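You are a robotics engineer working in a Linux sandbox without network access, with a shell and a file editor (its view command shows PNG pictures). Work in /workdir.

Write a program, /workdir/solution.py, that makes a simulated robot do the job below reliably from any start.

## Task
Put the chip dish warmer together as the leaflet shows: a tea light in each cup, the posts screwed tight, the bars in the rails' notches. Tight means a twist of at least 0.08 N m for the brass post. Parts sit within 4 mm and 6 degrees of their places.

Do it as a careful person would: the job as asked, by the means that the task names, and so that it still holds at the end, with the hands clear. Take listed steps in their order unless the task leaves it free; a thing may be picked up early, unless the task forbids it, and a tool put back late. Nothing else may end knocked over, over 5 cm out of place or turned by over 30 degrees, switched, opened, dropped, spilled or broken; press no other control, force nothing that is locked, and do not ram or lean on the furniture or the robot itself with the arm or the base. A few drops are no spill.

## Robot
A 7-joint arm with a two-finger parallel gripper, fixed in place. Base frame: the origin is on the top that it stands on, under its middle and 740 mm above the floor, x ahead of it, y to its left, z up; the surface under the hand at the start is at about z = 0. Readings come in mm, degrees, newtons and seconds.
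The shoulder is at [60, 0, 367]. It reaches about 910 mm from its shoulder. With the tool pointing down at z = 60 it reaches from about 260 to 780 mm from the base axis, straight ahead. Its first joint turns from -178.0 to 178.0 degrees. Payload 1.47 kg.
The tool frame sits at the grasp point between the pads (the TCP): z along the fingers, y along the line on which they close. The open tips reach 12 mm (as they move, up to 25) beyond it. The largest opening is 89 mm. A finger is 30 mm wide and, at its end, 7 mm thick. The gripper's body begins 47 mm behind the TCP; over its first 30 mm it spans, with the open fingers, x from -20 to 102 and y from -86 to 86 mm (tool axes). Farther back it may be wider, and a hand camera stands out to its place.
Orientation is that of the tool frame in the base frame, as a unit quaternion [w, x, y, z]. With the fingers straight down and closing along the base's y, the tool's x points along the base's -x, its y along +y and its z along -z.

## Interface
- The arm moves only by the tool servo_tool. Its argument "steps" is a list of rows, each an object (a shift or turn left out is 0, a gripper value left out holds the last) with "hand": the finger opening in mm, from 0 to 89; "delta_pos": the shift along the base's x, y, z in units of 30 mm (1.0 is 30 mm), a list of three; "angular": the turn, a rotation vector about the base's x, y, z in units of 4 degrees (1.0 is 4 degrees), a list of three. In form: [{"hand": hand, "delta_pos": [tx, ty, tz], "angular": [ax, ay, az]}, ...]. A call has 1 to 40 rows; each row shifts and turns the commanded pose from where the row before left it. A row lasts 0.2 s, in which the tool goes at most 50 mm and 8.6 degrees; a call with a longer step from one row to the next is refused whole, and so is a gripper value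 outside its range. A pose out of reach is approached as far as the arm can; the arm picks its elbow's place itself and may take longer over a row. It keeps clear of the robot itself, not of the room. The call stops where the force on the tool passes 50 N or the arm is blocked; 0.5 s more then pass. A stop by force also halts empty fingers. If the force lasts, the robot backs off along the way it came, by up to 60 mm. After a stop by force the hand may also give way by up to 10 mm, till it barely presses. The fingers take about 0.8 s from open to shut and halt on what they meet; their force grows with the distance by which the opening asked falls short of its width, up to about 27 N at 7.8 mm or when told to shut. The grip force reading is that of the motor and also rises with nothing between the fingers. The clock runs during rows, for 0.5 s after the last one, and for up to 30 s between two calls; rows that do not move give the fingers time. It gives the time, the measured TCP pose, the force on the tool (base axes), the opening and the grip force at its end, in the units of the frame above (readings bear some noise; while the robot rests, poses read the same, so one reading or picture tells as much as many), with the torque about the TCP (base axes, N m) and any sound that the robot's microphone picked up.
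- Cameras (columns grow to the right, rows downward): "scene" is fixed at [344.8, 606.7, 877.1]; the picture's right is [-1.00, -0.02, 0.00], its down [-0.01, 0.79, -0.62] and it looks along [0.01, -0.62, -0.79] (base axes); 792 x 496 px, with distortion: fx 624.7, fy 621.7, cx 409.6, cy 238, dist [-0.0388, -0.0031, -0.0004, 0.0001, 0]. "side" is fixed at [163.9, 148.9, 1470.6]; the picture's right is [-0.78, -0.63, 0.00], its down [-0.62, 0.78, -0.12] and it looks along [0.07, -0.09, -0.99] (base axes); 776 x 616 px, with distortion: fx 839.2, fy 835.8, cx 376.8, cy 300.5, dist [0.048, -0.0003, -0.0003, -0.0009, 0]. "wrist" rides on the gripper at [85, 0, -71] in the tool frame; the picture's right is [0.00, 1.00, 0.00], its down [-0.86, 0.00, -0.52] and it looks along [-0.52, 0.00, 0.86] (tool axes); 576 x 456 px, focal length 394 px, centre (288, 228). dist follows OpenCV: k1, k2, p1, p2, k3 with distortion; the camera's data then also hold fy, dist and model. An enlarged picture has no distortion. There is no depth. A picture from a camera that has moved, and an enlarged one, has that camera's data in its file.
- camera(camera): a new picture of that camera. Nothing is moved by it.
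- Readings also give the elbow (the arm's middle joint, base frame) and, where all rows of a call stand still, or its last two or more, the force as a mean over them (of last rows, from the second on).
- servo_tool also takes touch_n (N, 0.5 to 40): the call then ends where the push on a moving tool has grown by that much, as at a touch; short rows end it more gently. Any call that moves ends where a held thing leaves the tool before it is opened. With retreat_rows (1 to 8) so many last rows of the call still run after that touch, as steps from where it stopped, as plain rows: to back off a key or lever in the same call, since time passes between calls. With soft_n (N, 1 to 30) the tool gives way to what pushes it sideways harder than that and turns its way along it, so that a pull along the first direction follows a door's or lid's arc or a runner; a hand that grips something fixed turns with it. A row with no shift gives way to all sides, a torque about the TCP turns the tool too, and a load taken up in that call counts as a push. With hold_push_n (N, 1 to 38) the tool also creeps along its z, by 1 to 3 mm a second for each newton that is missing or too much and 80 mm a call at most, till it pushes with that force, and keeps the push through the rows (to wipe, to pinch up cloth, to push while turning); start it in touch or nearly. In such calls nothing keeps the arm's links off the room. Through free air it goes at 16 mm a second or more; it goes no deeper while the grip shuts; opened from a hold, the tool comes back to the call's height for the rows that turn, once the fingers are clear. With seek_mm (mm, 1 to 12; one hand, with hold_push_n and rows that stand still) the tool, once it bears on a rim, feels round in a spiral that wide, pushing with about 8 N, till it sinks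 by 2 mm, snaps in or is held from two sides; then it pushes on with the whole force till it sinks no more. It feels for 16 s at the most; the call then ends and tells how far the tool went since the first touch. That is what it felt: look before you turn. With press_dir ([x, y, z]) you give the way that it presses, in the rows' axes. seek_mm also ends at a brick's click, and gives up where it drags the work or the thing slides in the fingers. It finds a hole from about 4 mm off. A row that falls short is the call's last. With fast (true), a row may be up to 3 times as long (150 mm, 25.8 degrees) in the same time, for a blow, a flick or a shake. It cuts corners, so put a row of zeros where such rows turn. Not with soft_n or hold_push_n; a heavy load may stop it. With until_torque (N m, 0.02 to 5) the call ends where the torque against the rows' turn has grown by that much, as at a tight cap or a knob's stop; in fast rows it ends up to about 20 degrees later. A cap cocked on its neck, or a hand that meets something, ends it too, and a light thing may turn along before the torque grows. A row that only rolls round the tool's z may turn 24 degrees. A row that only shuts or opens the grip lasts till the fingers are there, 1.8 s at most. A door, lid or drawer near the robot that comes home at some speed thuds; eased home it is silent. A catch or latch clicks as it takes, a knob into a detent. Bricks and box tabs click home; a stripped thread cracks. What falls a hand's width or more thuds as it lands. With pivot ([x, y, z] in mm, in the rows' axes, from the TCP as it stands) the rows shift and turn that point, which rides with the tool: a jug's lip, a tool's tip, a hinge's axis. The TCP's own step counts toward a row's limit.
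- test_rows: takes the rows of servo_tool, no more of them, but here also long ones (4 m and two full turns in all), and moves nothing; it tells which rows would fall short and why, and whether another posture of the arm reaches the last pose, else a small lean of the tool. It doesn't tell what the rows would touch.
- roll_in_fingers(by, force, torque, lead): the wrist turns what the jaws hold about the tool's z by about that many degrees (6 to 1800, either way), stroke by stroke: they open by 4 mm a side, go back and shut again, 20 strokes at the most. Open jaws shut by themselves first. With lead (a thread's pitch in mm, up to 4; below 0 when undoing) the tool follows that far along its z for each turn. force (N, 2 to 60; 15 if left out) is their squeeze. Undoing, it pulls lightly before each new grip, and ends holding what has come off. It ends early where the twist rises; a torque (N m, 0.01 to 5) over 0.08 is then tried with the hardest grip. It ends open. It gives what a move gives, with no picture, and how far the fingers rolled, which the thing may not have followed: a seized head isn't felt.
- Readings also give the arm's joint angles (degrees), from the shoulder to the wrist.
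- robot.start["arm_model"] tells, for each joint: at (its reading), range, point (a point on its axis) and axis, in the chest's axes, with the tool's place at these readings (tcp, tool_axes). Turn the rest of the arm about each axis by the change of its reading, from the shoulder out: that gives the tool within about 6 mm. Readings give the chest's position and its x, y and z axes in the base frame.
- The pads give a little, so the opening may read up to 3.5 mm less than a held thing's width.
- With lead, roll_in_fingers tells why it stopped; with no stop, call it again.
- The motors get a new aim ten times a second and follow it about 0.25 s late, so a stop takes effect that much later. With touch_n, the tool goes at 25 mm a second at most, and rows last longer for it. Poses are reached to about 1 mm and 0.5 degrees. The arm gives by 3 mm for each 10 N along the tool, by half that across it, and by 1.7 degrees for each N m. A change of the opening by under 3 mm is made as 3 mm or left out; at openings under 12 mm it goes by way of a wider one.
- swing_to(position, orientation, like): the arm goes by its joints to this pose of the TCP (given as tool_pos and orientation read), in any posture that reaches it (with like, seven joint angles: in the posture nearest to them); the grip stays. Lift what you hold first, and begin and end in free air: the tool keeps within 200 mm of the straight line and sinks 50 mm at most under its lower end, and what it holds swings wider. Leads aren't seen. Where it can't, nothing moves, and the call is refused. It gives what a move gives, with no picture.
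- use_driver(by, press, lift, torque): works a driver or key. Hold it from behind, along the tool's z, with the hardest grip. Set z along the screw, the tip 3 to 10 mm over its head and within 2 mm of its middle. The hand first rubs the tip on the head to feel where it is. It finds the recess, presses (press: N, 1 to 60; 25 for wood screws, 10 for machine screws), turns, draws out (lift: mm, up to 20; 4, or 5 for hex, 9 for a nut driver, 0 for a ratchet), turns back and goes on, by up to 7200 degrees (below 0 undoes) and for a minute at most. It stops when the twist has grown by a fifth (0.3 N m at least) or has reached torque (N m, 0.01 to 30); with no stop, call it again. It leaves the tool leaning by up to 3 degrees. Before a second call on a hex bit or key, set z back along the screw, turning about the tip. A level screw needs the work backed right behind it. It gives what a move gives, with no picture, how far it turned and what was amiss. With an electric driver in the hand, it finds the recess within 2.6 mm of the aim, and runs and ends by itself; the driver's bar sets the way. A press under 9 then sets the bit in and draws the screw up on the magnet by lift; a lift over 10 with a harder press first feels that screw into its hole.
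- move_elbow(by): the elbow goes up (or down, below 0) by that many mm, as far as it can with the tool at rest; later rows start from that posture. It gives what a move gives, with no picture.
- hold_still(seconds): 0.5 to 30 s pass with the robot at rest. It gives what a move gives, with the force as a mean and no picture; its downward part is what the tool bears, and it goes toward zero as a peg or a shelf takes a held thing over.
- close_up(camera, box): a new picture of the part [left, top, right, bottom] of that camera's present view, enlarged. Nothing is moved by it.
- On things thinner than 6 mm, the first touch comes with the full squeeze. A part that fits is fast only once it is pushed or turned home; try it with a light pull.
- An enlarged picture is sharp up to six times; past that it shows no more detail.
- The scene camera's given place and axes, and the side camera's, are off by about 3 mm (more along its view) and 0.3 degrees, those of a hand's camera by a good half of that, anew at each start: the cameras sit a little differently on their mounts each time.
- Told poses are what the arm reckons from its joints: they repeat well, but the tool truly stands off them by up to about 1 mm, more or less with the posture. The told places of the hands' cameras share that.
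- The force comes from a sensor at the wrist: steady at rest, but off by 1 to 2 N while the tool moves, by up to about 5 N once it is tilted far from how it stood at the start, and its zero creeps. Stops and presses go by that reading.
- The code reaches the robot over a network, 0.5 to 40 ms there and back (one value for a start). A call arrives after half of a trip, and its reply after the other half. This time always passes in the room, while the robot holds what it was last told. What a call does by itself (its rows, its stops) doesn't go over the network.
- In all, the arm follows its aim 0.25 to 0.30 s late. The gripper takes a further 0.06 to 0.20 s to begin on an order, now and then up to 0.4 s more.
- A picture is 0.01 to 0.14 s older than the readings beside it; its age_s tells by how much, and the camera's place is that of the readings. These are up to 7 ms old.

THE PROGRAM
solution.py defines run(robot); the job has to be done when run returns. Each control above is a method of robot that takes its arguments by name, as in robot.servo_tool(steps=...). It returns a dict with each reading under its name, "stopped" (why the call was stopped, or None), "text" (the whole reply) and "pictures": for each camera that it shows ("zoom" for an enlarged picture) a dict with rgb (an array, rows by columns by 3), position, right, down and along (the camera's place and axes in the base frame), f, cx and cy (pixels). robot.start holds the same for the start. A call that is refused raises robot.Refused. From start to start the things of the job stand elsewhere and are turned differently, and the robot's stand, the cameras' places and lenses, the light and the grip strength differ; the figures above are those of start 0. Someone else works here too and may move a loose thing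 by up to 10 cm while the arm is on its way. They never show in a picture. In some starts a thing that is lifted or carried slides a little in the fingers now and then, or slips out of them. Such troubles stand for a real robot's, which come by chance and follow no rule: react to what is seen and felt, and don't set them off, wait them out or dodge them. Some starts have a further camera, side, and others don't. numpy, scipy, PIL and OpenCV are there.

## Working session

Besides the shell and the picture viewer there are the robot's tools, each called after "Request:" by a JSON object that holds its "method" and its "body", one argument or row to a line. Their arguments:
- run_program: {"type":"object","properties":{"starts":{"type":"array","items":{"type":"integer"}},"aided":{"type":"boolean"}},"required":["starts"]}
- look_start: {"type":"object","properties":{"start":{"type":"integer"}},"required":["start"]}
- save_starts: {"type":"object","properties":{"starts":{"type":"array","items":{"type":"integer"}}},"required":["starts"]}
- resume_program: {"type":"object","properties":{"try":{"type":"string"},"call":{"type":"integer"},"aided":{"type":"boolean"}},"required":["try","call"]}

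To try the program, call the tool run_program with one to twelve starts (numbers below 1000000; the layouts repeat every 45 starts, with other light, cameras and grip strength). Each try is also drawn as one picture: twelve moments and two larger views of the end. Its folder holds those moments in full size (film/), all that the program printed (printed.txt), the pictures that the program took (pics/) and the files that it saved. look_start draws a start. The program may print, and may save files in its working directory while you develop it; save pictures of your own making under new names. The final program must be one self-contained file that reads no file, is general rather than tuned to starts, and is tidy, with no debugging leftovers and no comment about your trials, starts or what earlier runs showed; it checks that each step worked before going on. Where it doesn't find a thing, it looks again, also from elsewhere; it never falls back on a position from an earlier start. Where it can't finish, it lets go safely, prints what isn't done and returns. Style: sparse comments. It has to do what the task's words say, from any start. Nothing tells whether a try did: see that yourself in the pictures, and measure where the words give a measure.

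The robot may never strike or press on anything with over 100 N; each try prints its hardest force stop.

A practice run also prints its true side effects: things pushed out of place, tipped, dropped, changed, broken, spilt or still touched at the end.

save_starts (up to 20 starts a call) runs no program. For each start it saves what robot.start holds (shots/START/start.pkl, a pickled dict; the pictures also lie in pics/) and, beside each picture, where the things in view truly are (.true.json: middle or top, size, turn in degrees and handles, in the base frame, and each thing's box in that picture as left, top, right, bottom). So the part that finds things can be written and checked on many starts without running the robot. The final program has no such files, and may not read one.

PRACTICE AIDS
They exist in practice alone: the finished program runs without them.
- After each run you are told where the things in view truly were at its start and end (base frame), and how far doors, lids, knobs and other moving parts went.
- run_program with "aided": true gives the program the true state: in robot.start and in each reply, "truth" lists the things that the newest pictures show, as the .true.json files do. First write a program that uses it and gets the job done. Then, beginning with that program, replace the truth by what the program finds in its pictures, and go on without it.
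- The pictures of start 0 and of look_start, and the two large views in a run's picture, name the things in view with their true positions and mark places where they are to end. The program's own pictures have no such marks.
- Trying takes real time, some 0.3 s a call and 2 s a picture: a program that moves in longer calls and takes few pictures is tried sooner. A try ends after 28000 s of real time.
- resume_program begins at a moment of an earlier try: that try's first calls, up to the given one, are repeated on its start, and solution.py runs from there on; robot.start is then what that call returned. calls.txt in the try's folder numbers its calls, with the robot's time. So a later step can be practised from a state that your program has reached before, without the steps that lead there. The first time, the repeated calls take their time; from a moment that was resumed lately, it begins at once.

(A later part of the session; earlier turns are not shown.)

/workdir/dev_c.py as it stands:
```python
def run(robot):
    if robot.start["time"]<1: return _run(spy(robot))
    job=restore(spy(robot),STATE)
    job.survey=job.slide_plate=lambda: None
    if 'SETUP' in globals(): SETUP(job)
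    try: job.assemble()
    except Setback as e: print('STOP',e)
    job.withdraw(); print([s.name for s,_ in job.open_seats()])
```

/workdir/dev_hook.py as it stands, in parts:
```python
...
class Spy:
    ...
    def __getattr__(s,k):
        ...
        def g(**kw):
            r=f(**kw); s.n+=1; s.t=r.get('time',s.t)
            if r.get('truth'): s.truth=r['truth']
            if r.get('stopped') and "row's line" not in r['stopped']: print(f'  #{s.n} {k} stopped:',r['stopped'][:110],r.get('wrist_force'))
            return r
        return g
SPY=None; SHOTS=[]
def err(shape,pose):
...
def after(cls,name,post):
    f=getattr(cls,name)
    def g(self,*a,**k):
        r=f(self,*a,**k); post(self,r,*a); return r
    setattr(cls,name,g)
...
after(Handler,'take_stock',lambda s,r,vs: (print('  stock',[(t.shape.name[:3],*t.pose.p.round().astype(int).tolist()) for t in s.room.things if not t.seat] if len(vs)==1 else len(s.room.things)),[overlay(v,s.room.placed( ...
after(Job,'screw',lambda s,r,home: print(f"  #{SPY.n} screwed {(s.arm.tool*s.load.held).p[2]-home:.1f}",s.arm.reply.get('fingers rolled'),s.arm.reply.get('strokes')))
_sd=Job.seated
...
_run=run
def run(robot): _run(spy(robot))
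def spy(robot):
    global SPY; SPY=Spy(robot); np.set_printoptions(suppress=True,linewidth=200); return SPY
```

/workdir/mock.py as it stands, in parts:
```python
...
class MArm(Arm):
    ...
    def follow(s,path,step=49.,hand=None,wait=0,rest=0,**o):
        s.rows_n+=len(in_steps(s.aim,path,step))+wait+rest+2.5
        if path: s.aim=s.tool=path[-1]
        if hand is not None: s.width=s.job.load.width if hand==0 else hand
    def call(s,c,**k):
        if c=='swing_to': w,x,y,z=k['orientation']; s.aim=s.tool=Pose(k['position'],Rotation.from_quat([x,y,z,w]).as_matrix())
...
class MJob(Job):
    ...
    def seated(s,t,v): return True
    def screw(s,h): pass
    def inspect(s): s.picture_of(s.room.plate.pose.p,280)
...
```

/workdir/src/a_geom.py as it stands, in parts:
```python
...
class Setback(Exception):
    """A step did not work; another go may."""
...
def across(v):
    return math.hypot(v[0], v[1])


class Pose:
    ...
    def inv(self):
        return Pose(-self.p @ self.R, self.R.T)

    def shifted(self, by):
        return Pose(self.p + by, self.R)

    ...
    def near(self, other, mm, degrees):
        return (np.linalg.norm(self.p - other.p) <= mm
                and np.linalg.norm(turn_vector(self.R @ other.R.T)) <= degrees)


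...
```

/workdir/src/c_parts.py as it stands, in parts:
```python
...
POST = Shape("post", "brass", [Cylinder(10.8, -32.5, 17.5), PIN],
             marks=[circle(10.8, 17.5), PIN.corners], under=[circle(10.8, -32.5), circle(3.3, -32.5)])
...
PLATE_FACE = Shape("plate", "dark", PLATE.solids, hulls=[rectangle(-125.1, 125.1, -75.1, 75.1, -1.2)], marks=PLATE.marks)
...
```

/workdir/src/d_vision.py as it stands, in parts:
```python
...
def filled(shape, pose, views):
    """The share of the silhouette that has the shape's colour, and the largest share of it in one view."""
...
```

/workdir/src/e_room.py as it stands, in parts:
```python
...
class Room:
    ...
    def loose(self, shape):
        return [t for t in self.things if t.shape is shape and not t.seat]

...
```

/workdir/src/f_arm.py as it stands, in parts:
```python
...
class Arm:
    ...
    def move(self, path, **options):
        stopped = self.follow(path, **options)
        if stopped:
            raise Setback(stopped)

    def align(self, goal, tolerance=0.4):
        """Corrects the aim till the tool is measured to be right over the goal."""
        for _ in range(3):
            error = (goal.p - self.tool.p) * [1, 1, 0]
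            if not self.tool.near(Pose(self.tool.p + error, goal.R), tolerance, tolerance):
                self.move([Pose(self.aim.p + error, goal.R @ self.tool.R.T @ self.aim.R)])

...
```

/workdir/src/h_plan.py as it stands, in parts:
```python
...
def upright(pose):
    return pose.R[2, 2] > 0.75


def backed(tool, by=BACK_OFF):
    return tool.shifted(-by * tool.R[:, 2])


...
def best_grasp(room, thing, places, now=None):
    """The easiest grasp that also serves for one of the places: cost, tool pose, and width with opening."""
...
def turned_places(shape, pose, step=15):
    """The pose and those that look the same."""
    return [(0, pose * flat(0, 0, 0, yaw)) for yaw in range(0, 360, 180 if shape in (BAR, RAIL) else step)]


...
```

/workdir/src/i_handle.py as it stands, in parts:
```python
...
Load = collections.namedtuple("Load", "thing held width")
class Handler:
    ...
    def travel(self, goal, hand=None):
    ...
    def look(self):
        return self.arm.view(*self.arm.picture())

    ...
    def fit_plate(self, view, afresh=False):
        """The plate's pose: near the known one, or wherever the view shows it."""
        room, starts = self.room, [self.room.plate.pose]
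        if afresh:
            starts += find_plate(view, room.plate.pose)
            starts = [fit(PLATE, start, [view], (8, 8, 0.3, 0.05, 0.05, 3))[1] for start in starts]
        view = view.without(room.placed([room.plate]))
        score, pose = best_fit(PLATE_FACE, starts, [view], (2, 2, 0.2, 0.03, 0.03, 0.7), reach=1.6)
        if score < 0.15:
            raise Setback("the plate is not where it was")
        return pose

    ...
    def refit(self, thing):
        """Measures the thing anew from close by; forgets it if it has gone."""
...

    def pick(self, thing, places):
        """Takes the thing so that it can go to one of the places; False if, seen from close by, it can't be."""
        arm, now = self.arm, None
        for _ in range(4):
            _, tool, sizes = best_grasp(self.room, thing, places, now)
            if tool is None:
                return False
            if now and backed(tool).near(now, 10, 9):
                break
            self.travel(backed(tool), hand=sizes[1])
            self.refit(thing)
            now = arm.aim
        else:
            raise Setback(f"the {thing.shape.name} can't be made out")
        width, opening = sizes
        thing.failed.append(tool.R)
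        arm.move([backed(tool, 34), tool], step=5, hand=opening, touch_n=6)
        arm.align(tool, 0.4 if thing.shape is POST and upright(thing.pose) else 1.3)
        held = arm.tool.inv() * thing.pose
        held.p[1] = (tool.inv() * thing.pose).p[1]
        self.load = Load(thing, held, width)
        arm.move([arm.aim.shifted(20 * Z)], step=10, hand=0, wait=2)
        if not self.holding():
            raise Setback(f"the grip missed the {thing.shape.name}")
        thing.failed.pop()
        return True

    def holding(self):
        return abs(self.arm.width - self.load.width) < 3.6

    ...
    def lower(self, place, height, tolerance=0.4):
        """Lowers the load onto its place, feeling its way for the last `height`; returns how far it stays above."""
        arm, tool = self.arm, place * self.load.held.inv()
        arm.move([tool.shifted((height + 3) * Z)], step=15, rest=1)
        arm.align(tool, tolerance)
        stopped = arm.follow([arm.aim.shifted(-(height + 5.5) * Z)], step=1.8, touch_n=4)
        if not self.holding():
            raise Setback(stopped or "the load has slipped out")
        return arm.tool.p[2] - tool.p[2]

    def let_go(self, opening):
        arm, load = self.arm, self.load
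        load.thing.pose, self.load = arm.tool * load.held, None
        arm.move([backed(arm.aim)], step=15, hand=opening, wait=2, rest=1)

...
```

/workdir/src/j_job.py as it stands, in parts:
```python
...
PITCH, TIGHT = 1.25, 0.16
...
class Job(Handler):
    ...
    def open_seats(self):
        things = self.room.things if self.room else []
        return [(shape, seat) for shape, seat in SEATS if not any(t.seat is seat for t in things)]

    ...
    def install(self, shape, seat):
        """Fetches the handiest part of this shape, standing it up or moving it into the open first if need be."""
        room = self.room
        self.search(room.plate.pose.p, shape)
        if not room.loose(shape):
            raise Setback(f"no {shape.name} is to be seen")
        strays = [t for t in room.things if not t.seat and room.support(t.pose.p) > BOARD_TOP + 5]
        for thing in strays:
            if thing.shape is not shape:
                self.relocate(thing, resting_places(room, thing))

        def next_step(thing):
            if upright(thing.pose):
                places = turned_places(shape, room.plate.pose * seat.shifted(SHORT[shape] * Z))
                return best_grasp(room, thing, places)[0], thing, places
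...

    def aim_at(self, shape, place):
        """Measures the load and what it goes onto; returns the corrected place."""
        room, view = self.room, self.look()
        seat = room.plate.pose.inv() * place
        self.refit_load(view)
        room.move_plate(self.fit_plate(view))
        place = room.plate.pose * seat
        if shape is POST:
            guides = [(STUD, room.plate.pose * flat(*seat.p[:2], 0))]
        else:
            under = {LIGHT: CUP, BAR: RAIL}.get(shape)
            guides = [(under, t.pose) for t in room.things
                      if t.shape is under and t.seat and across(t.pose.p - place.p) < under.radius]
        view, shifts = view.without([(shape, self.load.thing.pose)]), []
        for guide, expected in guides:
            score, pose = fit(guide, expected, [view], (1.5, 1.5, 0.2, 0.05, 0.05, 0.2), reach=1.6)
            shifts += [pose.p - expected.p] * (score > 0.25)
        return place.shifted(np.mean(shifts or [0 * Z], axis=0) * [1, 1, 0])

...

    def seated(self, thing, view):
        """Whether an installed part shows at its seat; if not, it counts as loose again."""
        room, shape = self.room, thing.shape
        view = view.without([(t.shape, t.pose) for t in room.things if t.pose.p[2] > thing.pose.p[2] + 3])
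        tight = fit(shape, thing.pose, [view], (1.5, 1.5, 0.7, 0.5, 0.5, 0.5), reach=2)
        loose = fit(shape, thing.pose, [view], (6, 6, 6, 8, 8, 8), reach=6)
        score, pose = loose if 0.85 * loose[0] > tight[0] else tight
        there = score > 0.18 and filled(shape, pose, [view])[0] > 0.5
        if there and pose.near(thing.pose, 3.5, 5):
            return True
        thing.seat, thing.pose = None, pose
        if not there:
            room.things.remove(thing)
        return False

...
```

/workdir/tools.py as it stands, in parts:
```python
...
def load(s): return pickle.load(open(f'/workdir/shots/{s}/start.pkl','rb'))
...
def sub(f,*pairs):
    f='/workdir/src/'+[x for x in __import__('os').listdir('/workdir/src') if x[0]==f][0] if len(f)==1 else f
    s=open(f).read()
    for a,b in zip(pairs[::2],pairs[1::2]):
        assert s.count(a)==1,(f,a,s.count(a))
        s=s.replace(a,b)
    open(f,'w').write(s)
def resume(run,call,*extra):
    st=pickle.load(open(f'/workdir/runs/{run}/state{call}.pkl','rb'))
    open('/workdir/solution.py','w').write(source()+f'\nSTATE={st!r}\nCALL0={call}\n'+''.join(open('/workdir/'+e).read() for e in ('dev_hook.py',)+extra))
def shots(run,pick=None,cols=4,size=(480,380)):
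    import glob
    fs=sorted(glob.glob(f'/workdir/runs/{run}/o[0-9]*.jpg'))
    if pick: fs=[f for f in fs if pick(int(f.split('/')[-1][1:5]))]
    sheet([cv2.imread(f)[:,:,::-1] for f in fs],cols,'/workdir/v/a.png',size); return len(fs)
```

Request:
{"method": "resume_program", "body": {
  "try": "019_start0",
  "call": 231,
  "aided": true
}}

```text
start 0: the program ran to its end; ended at 835 s after 145 calls; force stops 3, the hardest at 64 N; side effects: none; picture: runs/021_start0/film.png
truly, at the start (base frame, mm): candle cup middle [620.0, 124.0, 15.0], turned -32.0 degrees; tea light middle [545.0, 203.0, 16.0], turned 112.0 degrees; candle cup middle [513.0, 55.0, 17.0], turned -83.0 degrees; tea light middle [436.0, 100.0, 20.0], turned 110.0 degrees; candle cup middle [442.0, -94.0, 17.0], turned -171.0 degrees; tea light middle [611.0, 24.0, 20.0], turned -27.0 degrees; notched rail middle [168.0, -380.0, 18.0], turned -135.0 degrees; notched rail middle [122.0, -334.0, 18.0], turned -135.0 degrees; grid bar middle [99.0, -191.0, 18.0], turned -135.0 degrees; grid bar middle [59.0, -231.0, 18.0], turned -135.0 degrees; grid bar middle [20.0, -270.0, 18.0], turned -135.0 degrees; grid bar middle [-20.0, -310.0, 18.0], turned -135.0 degrees; brass post middle [442.0, 193.0, 21.0], turned -131.0 degrees; brass post middle [308.0, 181.0, 11.0], turned 149.0 degrees; brass post middle [350.0, 230.0, 11.0], turned 156.0 degrees; brass post middle [346.0, 114.0, 21.0], turned 80.0 degrees
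truly, at the end (base frame, mm): candle cup middle [455.0, 110.0, 31.0], turned -85.0 degrees; tea light middle [456.0, 110.0, 38.0], turned 149.0 degrees; candle cup middle [461.0, 51.0, 31.0], turned -138.0 degrees; tea light middle [466.0, -9.0, 38.0], turned 86.0 degrees; candle cup middle [465.0, -9.0, 31.0], turned -167.0 degrees; tea light middle [461.0, 50.0, 38.0], turned -20.0 degrees; notched rail middle [170.0, -367.0, 18.0], turned -132.0 degrees; notched rail middle [123.0, -324.0, 18.0], turned -132.0 degrees; grid bar middle [93.0, -181.0, 18.0], turned -132.0 degrees; grid bar middle [55.0, -223.0, 18.0], turned -132.0 degrees; grid bar middle [18.0, -264.0, 18.0], turned -132.0 degrees; grid bar middle [-20.0, -306.0, 18.0], turned -132.0 degrees; brass post middle [507.0, 163.0, 57.0], turned -7.0 degrees; brass post middle [412.0, -61.0, 57.0], turned 6.0 degrees; brass post middle [395.0, 154.0, 57.0], turned -109.0 degrees; brass post middle [524.0, -52.0, 57.0], turned 5.0 degrees
r
  #329 NO WAY post at [ 487. -120.   35.] lean 20 twist 0 w 88.8 Fz -0.6
  #329 NO WAY post at [ 487. -120.   35.] lean 20 twist 0 w 88.8 Fz -0.6
  #329 NO WAY post at [ 487. -120.   35.] lean 20 twist 0 w 88.8 Fz -0.6
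  #329 NO WAY post at [ 487. -120.   35.] lean 20 twist 0 w 88.8 Fz -0.6
  #329 NO WAY post at [ 487. -120.   35.] lean 20 twist 0 w 88.8 Fz -0.6
  #329 NO WAY post at [ 487. -120.   35.] lean 20 twist 0 w 88.8 Fz -0.6
  #329 NO WAY post at [ 487. -120.   35.] lean 20 twist 0 w 88.8 Fz -0.6
Trying again: the post can't be brought to its place.
  #333 plate [-16.3   0.4  -0.2] 0.17 s0.43 f0.89
  stock [('rai', 169, -380, 18), ('rai', 125, -333, 19), ('bar', -19, -310, 18), ('bar', 21, -270, 18), ('bar', 61, -231, 18), ('bar', 100, -191, 18)]
-- #333 t=785 recover
  stock [('rai', 169, -380, 18), ('rai', 125, -333, 19), ('bar', -19, -310, 18), ('bar', 21, -270, 18), ('bar', 61, -231, 18), ('bar', 100, -191, 18), ('pos', 383, -156, 56)]
  #337 refit post e[-1.   1.1 -0.9] tilt 0/0 s0.49 f0.85
  #342 picked post at [ 382. -156.   56.] lean -0 twist -4 w 22.0 Fz -18.5
  #344 load post shift [ 0.5 -0.6  2.4] [-2.1  5.7  0.2] e[0.1 0.8 0.6] tilt 6/9 w 23.2 s0.40 f0.87
Trying again: the plate is not where it was.
  #347 load post shift [ 2.8 -0.2  1.7] [ 0.5  2.3 -0.1] e[ 6.2 -5.3 13.3] tilt 2/0 w 22.0 s0.18 f0.72
  #348 servo_tool stopped: stopped in row 3: the force on the tool passed its limit at 50 N (the readings are from after the stop); the c [-0.4, 1.0, -13.9]
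  stock [('rai', 169, -380, 18), ('rai', 125, -333, 19), ('bar', -19, -310, 18), ('bar', 21, -270, 18), ('bar', 61, -231, 18), ('bar', 100, -191, 18), ('pos', 259, -4, 43)]
  #359 refit post e[-4.   0.2 -4.1] tilt 0/0 s0.40 f0.82
  #361 refit post e[0.4 0.2 1.2] tilt 0/0 s0.44 f0.78
  #365 picked post at [271.  -6.  58.] lean -0 twist 2 w 22.0 Fz -15.3
  #366 servo_tool stopped: stopped in row 3: the force on the tool passed its limit at 50 N (the readings are from after the stop); the c [1.8, 0.9, -11.5]
Trying again: stopped in row 3: the force on the tool passed its limit at 50 N (the readings are from after the stop); the commanded pose is now the measured one.
  #375 plate [204.3 -95.7  -0. ] -10.37 s0.21 f0.77
  stock [('rai', 169, -380, 18), ('rai', 125, -333, 19), ('bar', -19, -310, 18), ('bar', 21, -270, 18), ('bar', 61, -231, 18), ('bar', 100, -191, 18), ('pos', 420, -89, 21)]
-- #375 t=833 recover
STOP too many setbacks
['post', 'rail', 'rail', 'bar', 'bar', 'bar', 'bar']
```

```bash
cd /workdir; grep -v "NO WAY" runs/021_start0/printed.txt | cut -c1-230 | head -60
```

```text
  #233 refit post e[ 0.1  0.5 -0.1] tilt 90/90 s0.55 f0.88
  #235 refit post e[ 0.1  0.5 -0. ] tilt 90/90 s0.55 f0.88
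  #237 picked post at [309. 181.  11.] lean -20 twist 22 w 21.6 Fz -0.9
  #239 load post shift [ 0.3  0.1 -0.1] [ 0. -0.  0.] e[-0.3  0.3 -0.3] tilt 90/90 w 21.6 s0.50 f0.87
  #241 above 0.0 F [1.1 0.6 1. ] J [ 160.  -55. -123.  122.  -67.   67.    6.]
-- #242 t=579 set down
  #244 refit post e[-0.1 -0.4 -0.3] tilt 90/90 s0.53 f0.95
  #246 picked post at [405. 190.  21.] lean 55 twist 47 w 21.2 Fz -3.2
  #248 load post shift [-0.2  0.2 -0. ] [ 0.  0. -0.] e[ 0.4 -0.5 -0.2] tilt 0/0 w 21.2 s0.66 f0.75
  #250 above 0.2 F [ 1.4 -0.1  1.9] J [ 164.  -72. -118.  100.  -58.   92.   25.]
-- #251 t=596 set down
  #253 refit post e[-0.6  0.7 -0.5] tilt 0/0 s0.48 f0.83
  #257 picked post at [406. 189.  43.] lean 0 twist 1 w 22.0 Fz -1.7
  #259 load post shift [-0.1 -0.1 -0. ] [-0.  0.  0.] e[ 0.1  0.4 -0.6] tilt 0/0 w 22.0 s0.48 f0.89
  #259 plate [-0.7 -0.9 -0. ] -0.17 s0.47 f0.99
  #264 above -0.1 F [ 0.5  0.4 -3.6] J [  16.  -64. -100.  169.  -95.   63.   59.]
  #266 roll_in_fingers stopped: the twist at the wrist rose to the torque asked for [0.1, 0.5, -0.2]
  #267 roll_in_fingers stopped: the twist at the wrist rose to the torque asked for [-0.2, 0.6, -0.1]
Trying again: the post won't tighten.
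  #273 plate [ 1.8  1.2 -0.1] -0.41 s0.41 f0.97
  stock [('rai', 169, -380, 18), ('rai', 125, -333, 19), ('bar', -19, -310, 18), ('bar', 21, -270, 18), ('bar', 61, -231, 18), ('bar', 100, -191, 18), ('pos', 194, -176, 53)]
-- #273 t=716 recover
  #275 refit post e[ 0.1  0.6 -0.8] tilt 0/0 s0.44 f0.82
  #280 picked post at [ 195. -177.   56.] lean -0 twist -8 w 22.4 Fz -17.3
  #282 load post shift [-1.   0.1 -0.1] [-0.  0. -0.] e[ 0.5  0.7 10.7] tilt 1/5 w 22.8 s0.24 f0.83
Trying again: the plate is not where it was.
  #283 servo_tool stopped: stopped in row 2: the held thing left the tool; the commanded pose is now the measured one [-0.4, 0.6, -0.2]
  #288 plate [-4.4  3.6  0. ] -0.26 s0.41 f0.95
  stock [('rai', 169, -380, 18), ('rai', 125, -333, 19), ('bar', -19, -310, 18), ('bar', 21, -270, 18), ('bar', 61, -231, 18), ('bar', 100, -191, 18), ('pos', 186, -176, 48)]
-- #288 t=733 recover
  #290 refit post e[-0.6  0.  -0.7] tilt 0/0 s0.44 f0.83
  #292 refit post e[-0.8  0.2 -0.7] tilt 0/0 s0.45 f0.84
  #296 picked post at [ 189. -180.   56.] lean -1 twist 9 w 22.4 Fz -18.2
  #298 load post shift [-0.1 -0.1 -0. ] [-0.  0. -0.] e[0.4 0.4 5.8] tilt 1/10 w 22.8 s0.21 f0.80
Trying again: the plate is not where it was.
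  #301 load post shift [-8.1  0.   9.8] [-0.1 -0.2 -0. ] e[ 0.8 -0.3  1.4] tilt 1/0 w 22.0 s0.47 f0.89
  #303 above 13.5 F [ -0.4   0.5 -13.6] J [ 104.  -34. -125.  139.  -57.   33.   44.]
-- #304 t=754 set down
  #309 plate [ 156.8 -137.     0. ] 36.81 s0.48 f0.89
  stock [('rai', 169, -380, 18), ('rai', 125, -333, 19), ('bar', -19, -310, 18), ('bar', 21, -270, 18), ('bar', 61, -231, 18), ('bar', 100, -191, 18), ('pos', 438, -98, 56)]
-- #309 t=759 recover
  #311 refit post e[-0.3  0.1 -0.6] tilt 0/0 s0.45 f0.85
  #316 picked post at [435. -97.  56.] lean -0 twist 15 w 22.0 Fz -17.6
  #318 load post shift [-0.2  0.3 -0. ] [0. 0. 0.] e[0.6 0.7 9.5] tilt 0/5 w 22.8 s0.15 f0.73
Trying again: the plate is not where it was.
  #321 load post shift [0. 0. 0.] [0. 0. 0.] e[-0.4 -0.8 23.1] tilt 1/0 w 21.2 s0.10 f0.52
  #322 servo_tool stopped: stopped in row 2: the force on the tool passed its limit at 64 N (the readings are from after the stop); the c [0.6, 1.6, -14.0]
  #329 plate [20.1 73.   0. ] 4.34 s0.28 f0.74
  stock [('rai', 169, -380, 18), ('rai', 125, -333, 19), ('bar', -19, -310, 18), ('bar', 21, -270, 18), ('bar', 61, -231, 18), ('bar', 100, -191, 18), ('pos', 487, -120, 35)]
-- #329 t=781 recover
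Trying again: the post can't be brought to its place.
  #333 plate [-16.3   0.4  -0.2] 0.17 s0.43 f0.89
  stock [('rai', 169, -380, 18), ('rai', 125, -333, 19), ('bar', -19, -310, 18), ('bar', 21, -270, 18), ('bar', 61, -231, 18), ('bar', 100, -191, 18)]
-- #333 t=785 recover
  stock [('rai', 169, -380, 18), ('rai', 125, -333, 19), ('bar', -19, -310, 18), ('bar', 21, -270, 18), ('bar', 61, -231, 18), ('bar', 100, -191, 18), ('pos', 383, -156, 56)]
  #337 refit post e[-1.   1.1 -0.9] tilt 0/0 s0.49 f0.85
  #342 picked post at [ 382. -156.   56.] lean -0 twist -4 w 22.0 Fz -18.5
  #344 load post shift [ 0.5 -0.6  2.4] [-2.1  5.7  0.2] e[0.1 0.8 0.6] tilt 6/9 w 23.2 s0.40 f0.87
Trying again: the plate is not where it was.
  #347 load post shift [ 2.8 -0.2  1.7] [ 0.5  2.3 -0.1] e[ 6.2 -5.3 13.3] tilt 2/0 w 22.0 s0.18 f0.72
```

View /workdir/runs/021_start0/film.png

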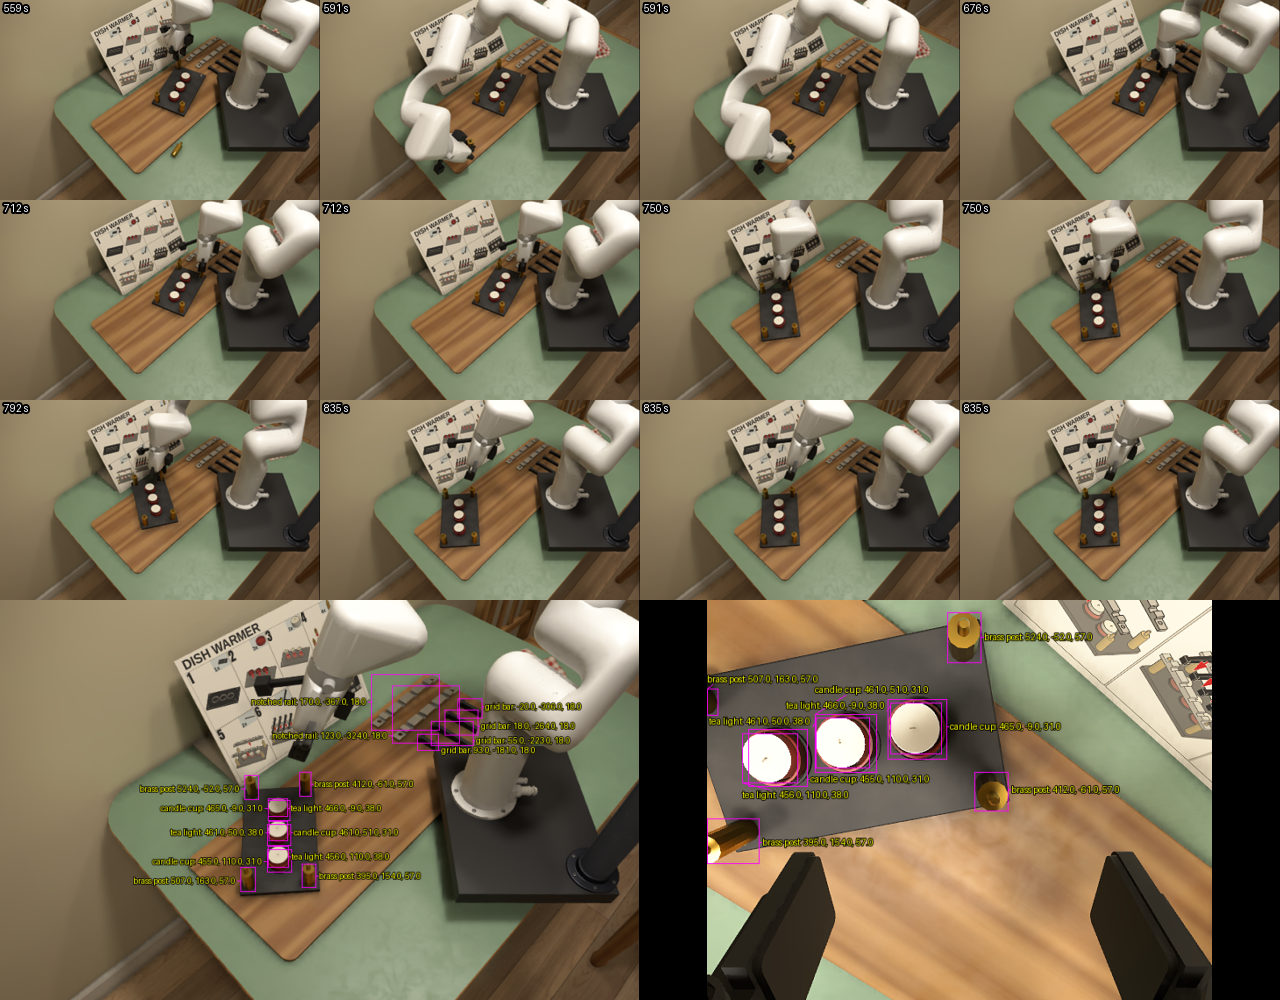

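```bash
cd /workdir && sed -n 258,275p runs/021_start0/calls.txt; grep -h -B3 -A1 "screwed" runs/01[6-9]*/printed.txt | cut -c1-330
```

```text
258 609.6 s servo_tool
259 609.6 s camera
260 610.9 s servo_tool
261 611.6 s servo_tool
262 612.4 s servo_tool
263 613.1 s servo_tool
264 615.3 s servo_tool
265 675.6 s roll_in_fingers
266 698.3 s roll_in_fingers
267 709.7 s roll_in_fingers
268 710.6 s servo_tool
269 711.6 s servo_tool
270 713.8 s servo_tool
271 713.8 s camera
272 715.6 s servo_tool
273 715.6 s camera
274 719.1 s servo_tool
275 719.1 s camera
  #195 above 7.6 F [ 0.1  0.  -1.4] J [ 72. -61. -98. 168. -91.  59.  54.]
  #196 servo_tool stopped: stopped in row 3: it sank and bears again, or is held from two sides; the commanded pose is now the measured o [-0.3, 0.0, 0.2]
  #198 roll_in_fingers stopped: the twist at the wrist rose to the torque asked for [-0.1, 0.1, -0.2]
  #198 screwed 0.6 86.0 3
  #200 seated post True 0.51 [-1.8  1.9  0.9] [ 0.3 -0.   0.2] e[ 3.   1.1 -0.7] tilt 0/0
--
  #222 plate [-0.8  0.6 -0. ] 0.07 s0.32 f0.99
  #227 above -0.3 F [ 0.2  0.  -3.1] J [  50.  -52. -107.  149.  -81.   50.   50.]
  #229 roll_in_fingers stopped: the twist at the wrist rose to the torque asked for [-0.1, 0.5, -0.2]
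  #229 screwed -0.2 10.0 2
  #231 seated post True 0.51 [-0.2 -0.6  0.7] [-0.3  0.1 -0. ] e[ 0.3 -0.  -0.7] tilt 0/0
```

```bash
cd /workdir
python3 - <<'E'
from tools import *
s=open('src/i_handle.py').read()
a=s.index('    def pick('); b=s.index('    def holding')
s=s[:a]+'''    def straddle(self, thing, places):
        """Brings the fingers round the thing so that it can go to one of the places; False if that can't be."""
        arm, now = self.arm, None
        for _ in range(4):
            _, tool, sizes = best_grasp(self.room, thing, places, now)
            if tool is None:
                return False
            if now and backed(tool).near(now, 10, 9):
                break
            self.travel(backed(tool), hand=sizes[1])
            self.refit(thing)
            now = arm.aim
        else:
            raise Setback(f"the {thing.shape.name} can't be made out")
        width, opening = sizes
        thing.failed.append(tool.R)
        arm.move([backed(tool, 34), tool], step=5, hand=opening, touch_n=6)
        arm.align(tool, 0.4 if thing.shape is POST and upright(thing.pose) else 1.3)
        held = arm.tool.inv() * thing.pose
        held.p[1] = (tool.inv() * thing.pose).p[1]
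        self.load = Load(thing, held, width)
        return True

    def pick(self, thing, places):
        if not self.straddle(thing, places):
            return False
        arm, low, unloaded = self.arm, self.arm.aim, self.arm.force[2]
        arm.move([low.shifted(20 * Z)], step=10, hand=0, wait=2)
        if not self.holding():
            raise Setback(f"the grip missed the {thing.shape.name}")
        if unloaded - arm.force[2] > 9:
            arm.follow([low], step=4)
            self.let_go(self.load.width + 12)
            raise Setback(f"the {thing.shape.name} is stuck")
        thing.failed.pop()
        return True

'''+s[b:]
open('src/i_handle.py','w').write(s)
sub('i','''        arm.move([tool.shifted((height + 3) * Z)], step=15, rest=1)
''','''        arm.move([tool.shifted((height + 3) * Z)], step=5, touch_n=8)
''','''        if score < 0.15:
            raise''','''        if score < (0.23 if afresh else 0.15) or filled(PLATE_FACE, pose, [view])[0] < 0.75:
            raise''')
s=open('src/j_job.py').read()
a=s.index('        if shape is POST:\n            self.screw('); b=s.index('    def seated(')
s=s[:a]+'''        self.finish(seat, opening)

    def finish(self, seat, opening):
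        """Leaves the load at its seat, screwed tight if it is a post."""
        thing = self.load.thing
        if thing.shape is POST:
            self.screw()
        self.let_go(opening)
        thing.seat, thing.pose = seat, self.room.plate.pose * seat
        if not self.seated(thing, self.look()):
            raise Setback(f"the {thing.shape.name} doesn't sit right")

    def screw(self):
        for _ in range(3):
            stopped = self.arm.call("roll_in_fingers", by=1800, force=15, torque=TIGHT, lead=PITCH) or ""
            if "torque asked for" in stopped:
                return
            if "nothing" in stopped:
                break
        raise Setback("the post won't tighten")

'''+s[b:]
open('src/j_job.py','w').write(s)
sub('j','''        strays = [''','''        self.tighten_posts_on_studs()
        if (shape, seat) not in self.open_seats():
            return
        strays = [''','''    def aim_at(''','''    def tighten_posts_on_studs(self):
        """A post that already stands on a stud may be fast to it, so it isn't lifted."""
        for thing, (shape, seat) in itertools.product(self.room.loose(POST), self.open_seats()):
            home = self.room.plate.pose * seat
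            if shape is POST and upright(thing.pose) and across(thing.pose.p - home.p) < 12:
                thing.pose = home
                if not self.straddle(thing, turned_places(POST, home)):
                    raise Setback("no way to take the post on its stud")
                self.finish(seat, self.load.width + 15)

    def aim_at(''')
sub('dev_hook.py','''after(Job,'screw',lambda s,r,home: print(f"  #{SPY.n} screwed {(s.arm.tool*s.load.held).p[2]-home:.1f}",s.arm.reply.get('fingers rolled'),s.arm.reply.get('strokes')))''','''after(Job,'screw',lambda s,r: print(f"  #{SPY.n} screwed {(s.arm.tool*s.load.held).p[2]-56.5:.1f}",s.arm.reply['text'][-200:].replace('\\n',' ') if 0 else ''))''',
'''            r=f(**kw); s.n+=1; s.t=r.get('time',s.t)
''','''            w0=_time.time(); t0=s.t; r=f(**kw); s.n+=1; s.t=r.get('time',s.t); c=COST.setdefault(k,[0,0,0]); c[0]+=1; c[1]+=s.t-t0; c[2]+=_time.time()-w0
            if k=='roll_in_fingers': print(f'  #{s.n} roll',r.get('fingers rolled'),r.get('strokes'),r['tool_pos'],r['wrist_torque'])
''','SPY=None;','COST={}; SPY=None;','''def run(robot): _run(spy(robot))''','''def report(): print({k:np.round(v).tolist() for k,v in COST.items()},'cpu',round(_time.process_time()))
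def run(robot): _run(spy(robot)); report()''')
sub('dev_c.py',"job.open_seats()])","job.open_seats()]); report()","return _run(spy(robot))","return _run(spy(robot)),report()")
sub('mock.py','def screw(s,h)','def screw(s)')
resume('019_start0',231,'dev_c.py')
E
export OMP_NUM_THREADS=1; python3 mock.py 0 | cut -c1-80
```

```text
0 ok 16 19s rows 263s picks 23 unwinds 0  SLIDE cup(l0,t3)>l0,t0,o15 cup(l0,t14)
```

Request:
{"method": "resume_program", "body": {
  "try": "019_start0",
  "call": 231,
  "aided": true
}}

```text
start 0: the program ran to its end; ended at 842 s after 115 calls; force stops 0; side effects: none; picture: runs/022_start0/film.png
truly, at the start (base frame, mm): candle cup middle [620.0, 124.0, 15.0], turned -32.0 degrees; tea light middle [545.0, 203.0, 16.0], turned 112.0 degrees; candle cup middle [513.0, 55.0, 17.0], turned -83.0 degrees; tea light middle [436.0, 100.0, 20.0], turned 110.0 degrees; candle cup middle [442.0, -94.0, 17.0], turned -171.0 degrees; tea light middle [611.0, 24.0, 20.0], turned -27.0 degrees; notched rail middle [168.0, -380.0, 18.0], turned -135.0 degrees; notched rail middle [122.0, -334.0, 18.0], turned -135.0 degrees; grid bar middle [99.0, -191.0, 18.0], turned -135.0 degrees; grid bar middle [59.0, -231.0, 18.0], turned -135.0 degrees; grid bar middle [20.0, -270.0, 18.0], turned -135.0 degrees; grid bar middle [-20.0, -310.0, 18.0], turned -135.0 degrees; brass post middle [442.0, 193.0, 21.0], turned -131.0 degrees; brass post middle [308.0, 181.0, 11.0], turned 149.0 degrees; brass post middle [350.0, 230.0, 11.0], turned 156.0 degrees; brass post middle [346.0, 114.0, 21.0], turned 80.0 degrees
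truly, at the end (base frame, mm): candle cup middle [320.0, -52.0, 31.0], turned -117.0 degrees; tea light middle [320.0, -51.0, 38.0], turned 114.0 degrees; candle cup middle [294.0, -105.0, 31.0], turned -170.0 degrees; tea light middle [269.0, -160.0, 38.0], turned 55.0 degrees; candle cup middle [268.0, -160.0, 31.0], turned 162.0 degrees; tea light middle [294.0, -105.0, 38.0], turned -55.0 degrees; notched rail middle [243.0, -83.0, 82.0], turned -116.0 degrees; notched rail middle [343.0, -132.0, 82.0], turned -116.0 degrees; grid bar middle [326.0, -40.0, 90.0], turned -116.0 degrees; grid bar middle [304.0, -85.0, 90.0], turned -116.0 degrees; grid bar middle [260.0, -174.0, 90.0], turned -116.0 degrees; grid bar middle [283.0, -130.0, 90.0], turned -116.0 degrees; brass post middle [391.0, -34.0, 57.0], turned -37.0 degrees; brass post middle [196.0, -178.0, 57.0], turned -21.0 degrees; brass post middle [291.0, 15.0, 57.0], turned -174.0 degrees; brass post middle [296.0, -228.0, 57.0], turned -26.0 degrees
 -0.4] tilt 0/0 s0.49 f0.96
  #296 picked bar at [  20. -270.   18.] lean -0 twist 54 w 10.0 Fz -2.3
  #298 load bar shift [ 0.2 -0.2  0. ] [-0.  0. -0.] e[-0.4  0.4 -0.6] tilt 0/0 w 10.0 s0.28 f1.00
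  #298 plate [ 0.6  1.3 -0. ] -0.1 s0.48 f0.98
  #303 above 0.6 F [-0.2  0.6 -2. ] J [ 28. -24. -83. 166. -57.  29.  24.]
  #305 seated bar True 0.30 [0.4 0.5 0. ] [ 0.2 -0.5 -0.1] e[ 0.4  0.5 -0.5] tilt 0/0
-- #305 t=762 insert
  #307 refit bar e[ 0.4  0.6 -0.4] tilt 0/0 s0.53 f0.96
  #309 picked bar at [ -20. -309.   18.] lean 0 twist 60 w 10.0 Fz -2.2
  #311 load bar shift [ 0.1 -0.3  0. ] [-0.  -0.  -0.1] e[ 0.5  0.6 -0.7] tilt 0/0 w 10.0 s0.28 f1.00
  #311 plate [-0.  -0.9  0. ] 0.04 s0.47 f0.98
  #313 above 0.5 F [-0.6  0.  -0.2] J [ 20. -13. -60. 170. -34.  19.  18.]
  #315 seated bar True 0.27 [ 0.1  0.8 -0.1] [0.3 1.2 0.4] e[ 0.1  1.  -0.5] tilt 0/0
-- #315 t=779 insert
  #317 refit bar e[-0.4 -0.2 -0.2] tilt 0/0 s0.53 f0.98
  #319 picked bar at [  60. -230.   18.] lean -10 twist 45 w 10.0 Fz -2.1
  #321 load bar shift [ 0.  -0.3  0. ] [-0.  -0.  -0.1] e[-0.3  0.3  0.2] tilt 0/1 w 10.0 s0.39 f0.99
  #321 plate [0.2 0.1 0. ] 0.08 s0.69 f0.98
  #326 above 6.9 F [-0.7  0.1 -1.6] J [ 18.  -6. -39. 163.  -6.  32.  10.]
  #329 seated bar True 0.29 [0.2 2.5 0.7] [ 0.3 -0.2 -0. ] e[ 1.   2.1 -0.5] tilt 0/0
-- #329 t=816 insert
  #331 refit bar e[ 0.2  0.4 -0.3] tilt 0/0 s0.59 f0.98
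  #334 picked bar at [  99. -191.   18.] lean -20 twist 33 w 10.0 Fz -2.1
  #336 load bar shift [-0.4  0.2  0.1] [ 0.  -0.1  0.1] e[-0.7 -0.3 -0.2] tilt 0/0 w 10.0 s0.55 f0.99
  #336 plate [-0.4 -0.  -0. ] 0.09 s0.69 f0.97
  #341 above 0.4 F [-0.6  0.  -0.4] J [ 20.   6. -31. 152.  12.  43.   4.]
  #343 seated bar True 0.34 [0.3 1.2 0.1] [-0.  -0.3 -0.4] e[ 0.6  1.8 -0.5] tilt 0/0
-- #343 t=839 insert
  #345 plate [-0.1 -0.6 -0.2] -0.21 s0.44 f0.98
  #345 seated rail True 0.33 [-1.3 -0.   1. ] [ 0.2 -0.1  0.2] e[ 1.1  1.6 -0.4] tilt 0/0
  #345 seated rail True 0.37 [-1.3  1.1 -0.1] [-0.4 -0.1 -0.1] e[ 1.7  1.4 -0.4] tilt 0/0
  #345 seated bar True 0.31 [-0.3  1.   0.4] [ 0.8 -0.2  0.4] e[ 0.4  1.5 -0.7] tilt 0/0
  #345 seated bar True 0.34 [0.8 0.9 0.4] [ 1.4 -0.2 -0.2] e[ 1.5  0.6 -0.7] tilt 0/0
  #345 seated bar True 0.33 [ 0.8  2.  -0.1] [-0.4 -0.7  0.1] e[ 1.4  1.4 -0.7] tilt 0/0
  #345 seated bar True 0.40 [1.  0.7 0.1] [-1.3 -0.6 -0. ] e[ 1.4  1.3 -0.7] tilt 0/0
[]
{'servo_tool': [86.0, 200.0, 270.0], 'camera': [27.0, 0.0, 25.0], 'roll_in_fingers': [2.0, 83.0, 122.0]} cpu 15
```

```bash
cd /workdir; cut -c1-230 runs/022_start0/printed.txt | head -90
```

```text
  #233 refit post e[ 0.2  0.5 -0. ] tilt 90/90 s0.55 f0.88
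  #233 NO WAY post at [309. 181.  11.] lean -20 twist 21 w 36.8 Fz 0.7
  #235 refit post e[ 0.2  0.5 -0.1] tilt 90/90 s0.55 f0.88
  #237 picked post at [309. 181.  11.] lean -20 twist 23 w 21.6 Fz -0.8
  #239 load post shift [ 0.2  0.1 -0.1] [ 0. -0.  0.] e[ 0.5 -0.1  0.3] tilt 90/90 w 21.6 s0.50 f0.88
  #241 above 0.0 F [1.2 0.6 1.1] J [ 160.  -55. -123.  122.  -67.   67.    6.]
-- #242 t=580 set down
  #244 refit post e[-0.3 -0.2 -0.2] tilt 90/90 s0.54 f0.95
  #246 picked post at [406. 190.  21.] lean 55 twist 47 w 21.2 Fz -3.4
  #248 load post shift [-0.3  0.   0. ] [ 0. -0. -0.] e[-0.4 -0.3 -0.1] tilt 0/0 w 21.2 s0.67 f0.72
  #250 above 0.1 F [1.5 0.2 1.7] J [ 164.  -70. -119.  100.  -57.   91.   24.]
-- #251 t=596 set down
  #253 refit post e[ 0.2  0.4 -0.5] tilt 0/0 s0.48 f0.83
  #258 picked post at [405. 189.  43.] lean -0 twist 2 w 22.0 Fz -1.9
  #260 load post shift [-0.3 -0.2 -0. ] [0. 0. 0.] e[ 0.3  0.7 -0.2] tilt 0/0 w 22.0 s0.48 f0.89
  #260 plate [-0.1 -0.5  0. ] -0.12 s0.47 f0.99
  #265 above -0.3 F [ 0.   0.  -3.5] J [  16.  -62. -100.  168.  -94.   61.   58.]
  #266 roll 1000.0 7 [196.0, -179.9, 72.7] [-0.11, -0.03, 0.02]
  #267 roll 72.0 3 [198.6, -178.4, 73.7] [-0.13, -0.03, 0.02]
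  #267 roll_in_fingers stopped: the twist at the wrist rose to the torque asked for [-0.2, 0.8, -0.2]
  #267 screwed 0.5 
  #269 seated post True 0.46 [1.1 1.3 0.5] [-0.3 -0.1 -0. ] e[ 0.5 -1.9 -0.8] tilt 0/0
-- #269 t=701 insert
  #271 refit rail e[ 0.6 -0.1 -0.1] tilt 0/0 s0.54 f0.97
  #273 picked rail at [ 123. -334.   18.] lean -0 twist -55 w 22.0 Fz -2.1
  #275 load rail shift [-0.9 -0.1  0.2] [ 0.   0.  -0.1] e[ 0.1  1.  -0.9] tilt 0/0 w 22.0 s0.37 f0.74
  #275 plate [0.  0.1 0. ] -0.49 s0.68 f0.99
  #280 above 6.6 F [ 0.6  1.9 -1.7] J [  70.  -10. -102.  160.  -28.   20.  111.]
  #282 seated rail True 0.46 [-0.   0.5  0.5] [-0.3  0.3  0. ] e[ 0.9  0.7 -0.2] tilt 0/0
-- #282 t=724 insert
  #284 refit rail e[ 0.4  0.4 -0.1] tilt 0/0 s0.47 f0.69
  #286 picked rail at [ 168. -380.   18.] lean -30 twist -60 w 22.0 Fz -3.4
  #288 load rail shift [-0.2  0.  -0. ] [ 0.  -0.1 -0. ] e[0.5 0.4 0.4] tilt 0/0 w 22.0 s0.25 f0.28
  #288 plate [ 0.6 -0.5  0. ] 0.14 s0.75 f0.98
  #290 above 0.6 F [-2.4 -0.3 -3.1] J [ 18. -32. -90. 175. -20.  28.  70.]
  #292 seated rail True 0.41 [-0.4  0.1  0.3] [-0.4 -0.  -0. ] e[ 0.9  0.2 -0.2] tilt 0/0
-- #292 t=743 insert
  #294 refit bar e[-0.1  0.3 -0.4] tilt 0/0 s0.49 f0.96
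  #296 picked bar at [  20. -270.   18.] lean -0 twist 54 w 10.0 Fz -2.3
  #298 load bar shift [ 0.2 -0.2  0. ] [-0.  0. -0.] e[-0.4  0.4 -0.6] tilt 0/0 w 10.0 s0.28 f1.00
  #298 plate [ 0.6  1.3 -0. ] -0.1 s0.48 f0.98
  #303 above 0.6 F [-0.2  0.6 -2. ] J [ 28. -24. -83. 166. -57.  29.  24.]
  #305 seated bar True 0.30 [0.4 0.5 0. ] [ 0.2 -0.5 -0.1] e[ 0.4  0.5 -0.5] tilt 0/0
-- #305 t=762 insert
  #307 refit bar e[ 0.4  0.6 -0.4] tilt 0/0 s0.53 f0.96
  #309 picked bar at [ -20. -309.   18.] lean 0 twist 60 w 10.0 Fz -2.2
  #311 load bar shift [ 0.1 -0.3  0. ] [-0.  -0.  -0.1] e[ 0.5  0.6 -0.7] tilt 0/0 w 10.0 s0.28 f1.00
  #311 plate [-0.  -0.9  0. ] 0.04 s0.47 f0.98
  #313 above 0.5 F [-0.6  0.  -0.2] J [ 20. -13. -60. 170. -34.  19.  18.]
  #315 seated bar True 0.27 [ 0.1  0.8 -0.1] [0.3 1.2 0.4] e[ 0.1  1.  -0.5] tilt 0/0
-- #315 t=779 insert
  #317 refit bar e[-0.4 -0.2 -0.2] tilt 0/0 s0.53 f0.98
  #319 picked bar at [  60. -230.   18.] lean -10 twist 45 w 10.0 Fz -2.1
  #321 load bar shift [ 0.  -0.3  0. ] [-0.  -0.  -0.1] e[-0.3  0.3  0.2] tilt 0/1 w 10.0 s0.39 f0.99
  #321 plate [0.2 0.1 0. ] 0.08 s0.69 f0.98
  #326 above 6.9 F [-0.7  0.1 -1.6] J [ 18.  -6. -39. 163.  -6.  32.  10.]
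  #329 seated bar True 0.29 [0.2 2.5 0.7] [ 0.3 -0.2 -0. ] e[ 1.   2.1 -0.5] tilt 0/0
-- #329 t=816 insert
  #331 refit bar e[ 0.2  0.4 -0.3] tilt 0/0 s0.59 f0.98
  #334 picked bar at [  99. -191.   18.] lean -20 twist 33 w 10.0 Fz -2.1
  #336 load bar shift [-0.4  0.2  0.1] [ 0.  -0.1  0.1] e[-0.7 -0.3 -0.2] tilt 0/0 w 10.0 s0.55 f0.99
  #336 plate [-0.4 -0.  -0. ] 0.09 s0.69 f0.97
  #341 above 0.4 F [-0.6  0.  -0.4] J [ 20.   6. -31. 152.  12.  43.   4.]
  #343 seated bar True 0.34 [0.3 1.2 0.1] [-0.  -0.3 -0.4] e[ 0.6  1.8 -0.5] tilt 0/0
-- #343 t=839 insert
  #345 plate [-0.1 -0.6 -0.2] -0.21 s0.44 f0.98
  #345 seated rail True 0.33 [-1.3 -0.   1. ] [ 0.2 -0.1  0.2] e[ 1.1  1.6 -0.4] tilt 0/0
  #345 seated rail True 0.37 [-1.3  1.1 -0.1] [-0.4 -0.1 -0.1] e[ 1.7  1.4 -0.4] tilt 0/0
  #345 seated bar True 0.31 [-0.3  1.   0.4] [ 0.8 -0.2  0.4] e[ 0.4  1.5 -0.7] tilt 0/0
  #345 seated bar True 0.34 [0.8 0.9 0.4] [ 1.4 -0.2 -0.2] e[ 1.5  0.6 -0.7] tilt 0/0
  #345 seated bar True 0.33 [ 0.8  2.  -0.1] [-0.4 -0.7  0.1] e[ 1.4  1.4 -0.7] tilt 0/0
  #345 seated bar True 0.40 [1.  0.7 0.1] [-1.3 -0.6 -0. ] e[ 1.4  1.3 -0.7] tilt 0/0
[]
{'servo_tool': [86.0, 200.0, 270.0], 'camera': [27.0, 0.0, 25.0], 'roll_in_fingers': [2.0, 83.0, 122.0]} cpu 15
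```

View /workdir/runs/022_start0/film.png

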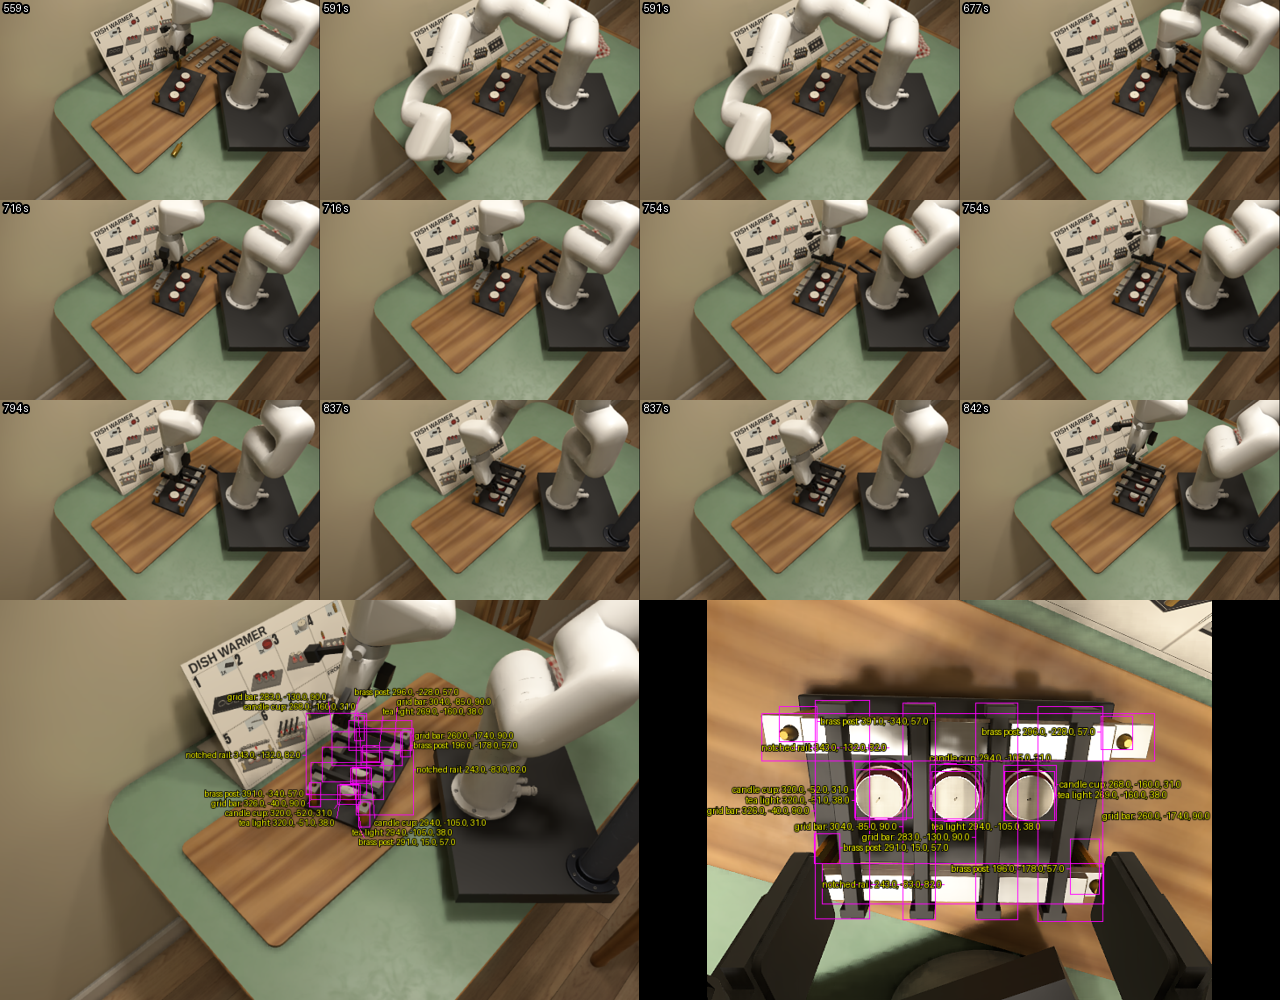

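```bash
cd /workdir && python3 -c "
from tools import *
print(shots('022_start0',lambda n:n>=271,5,(400,317)))"
```

```text
25
```

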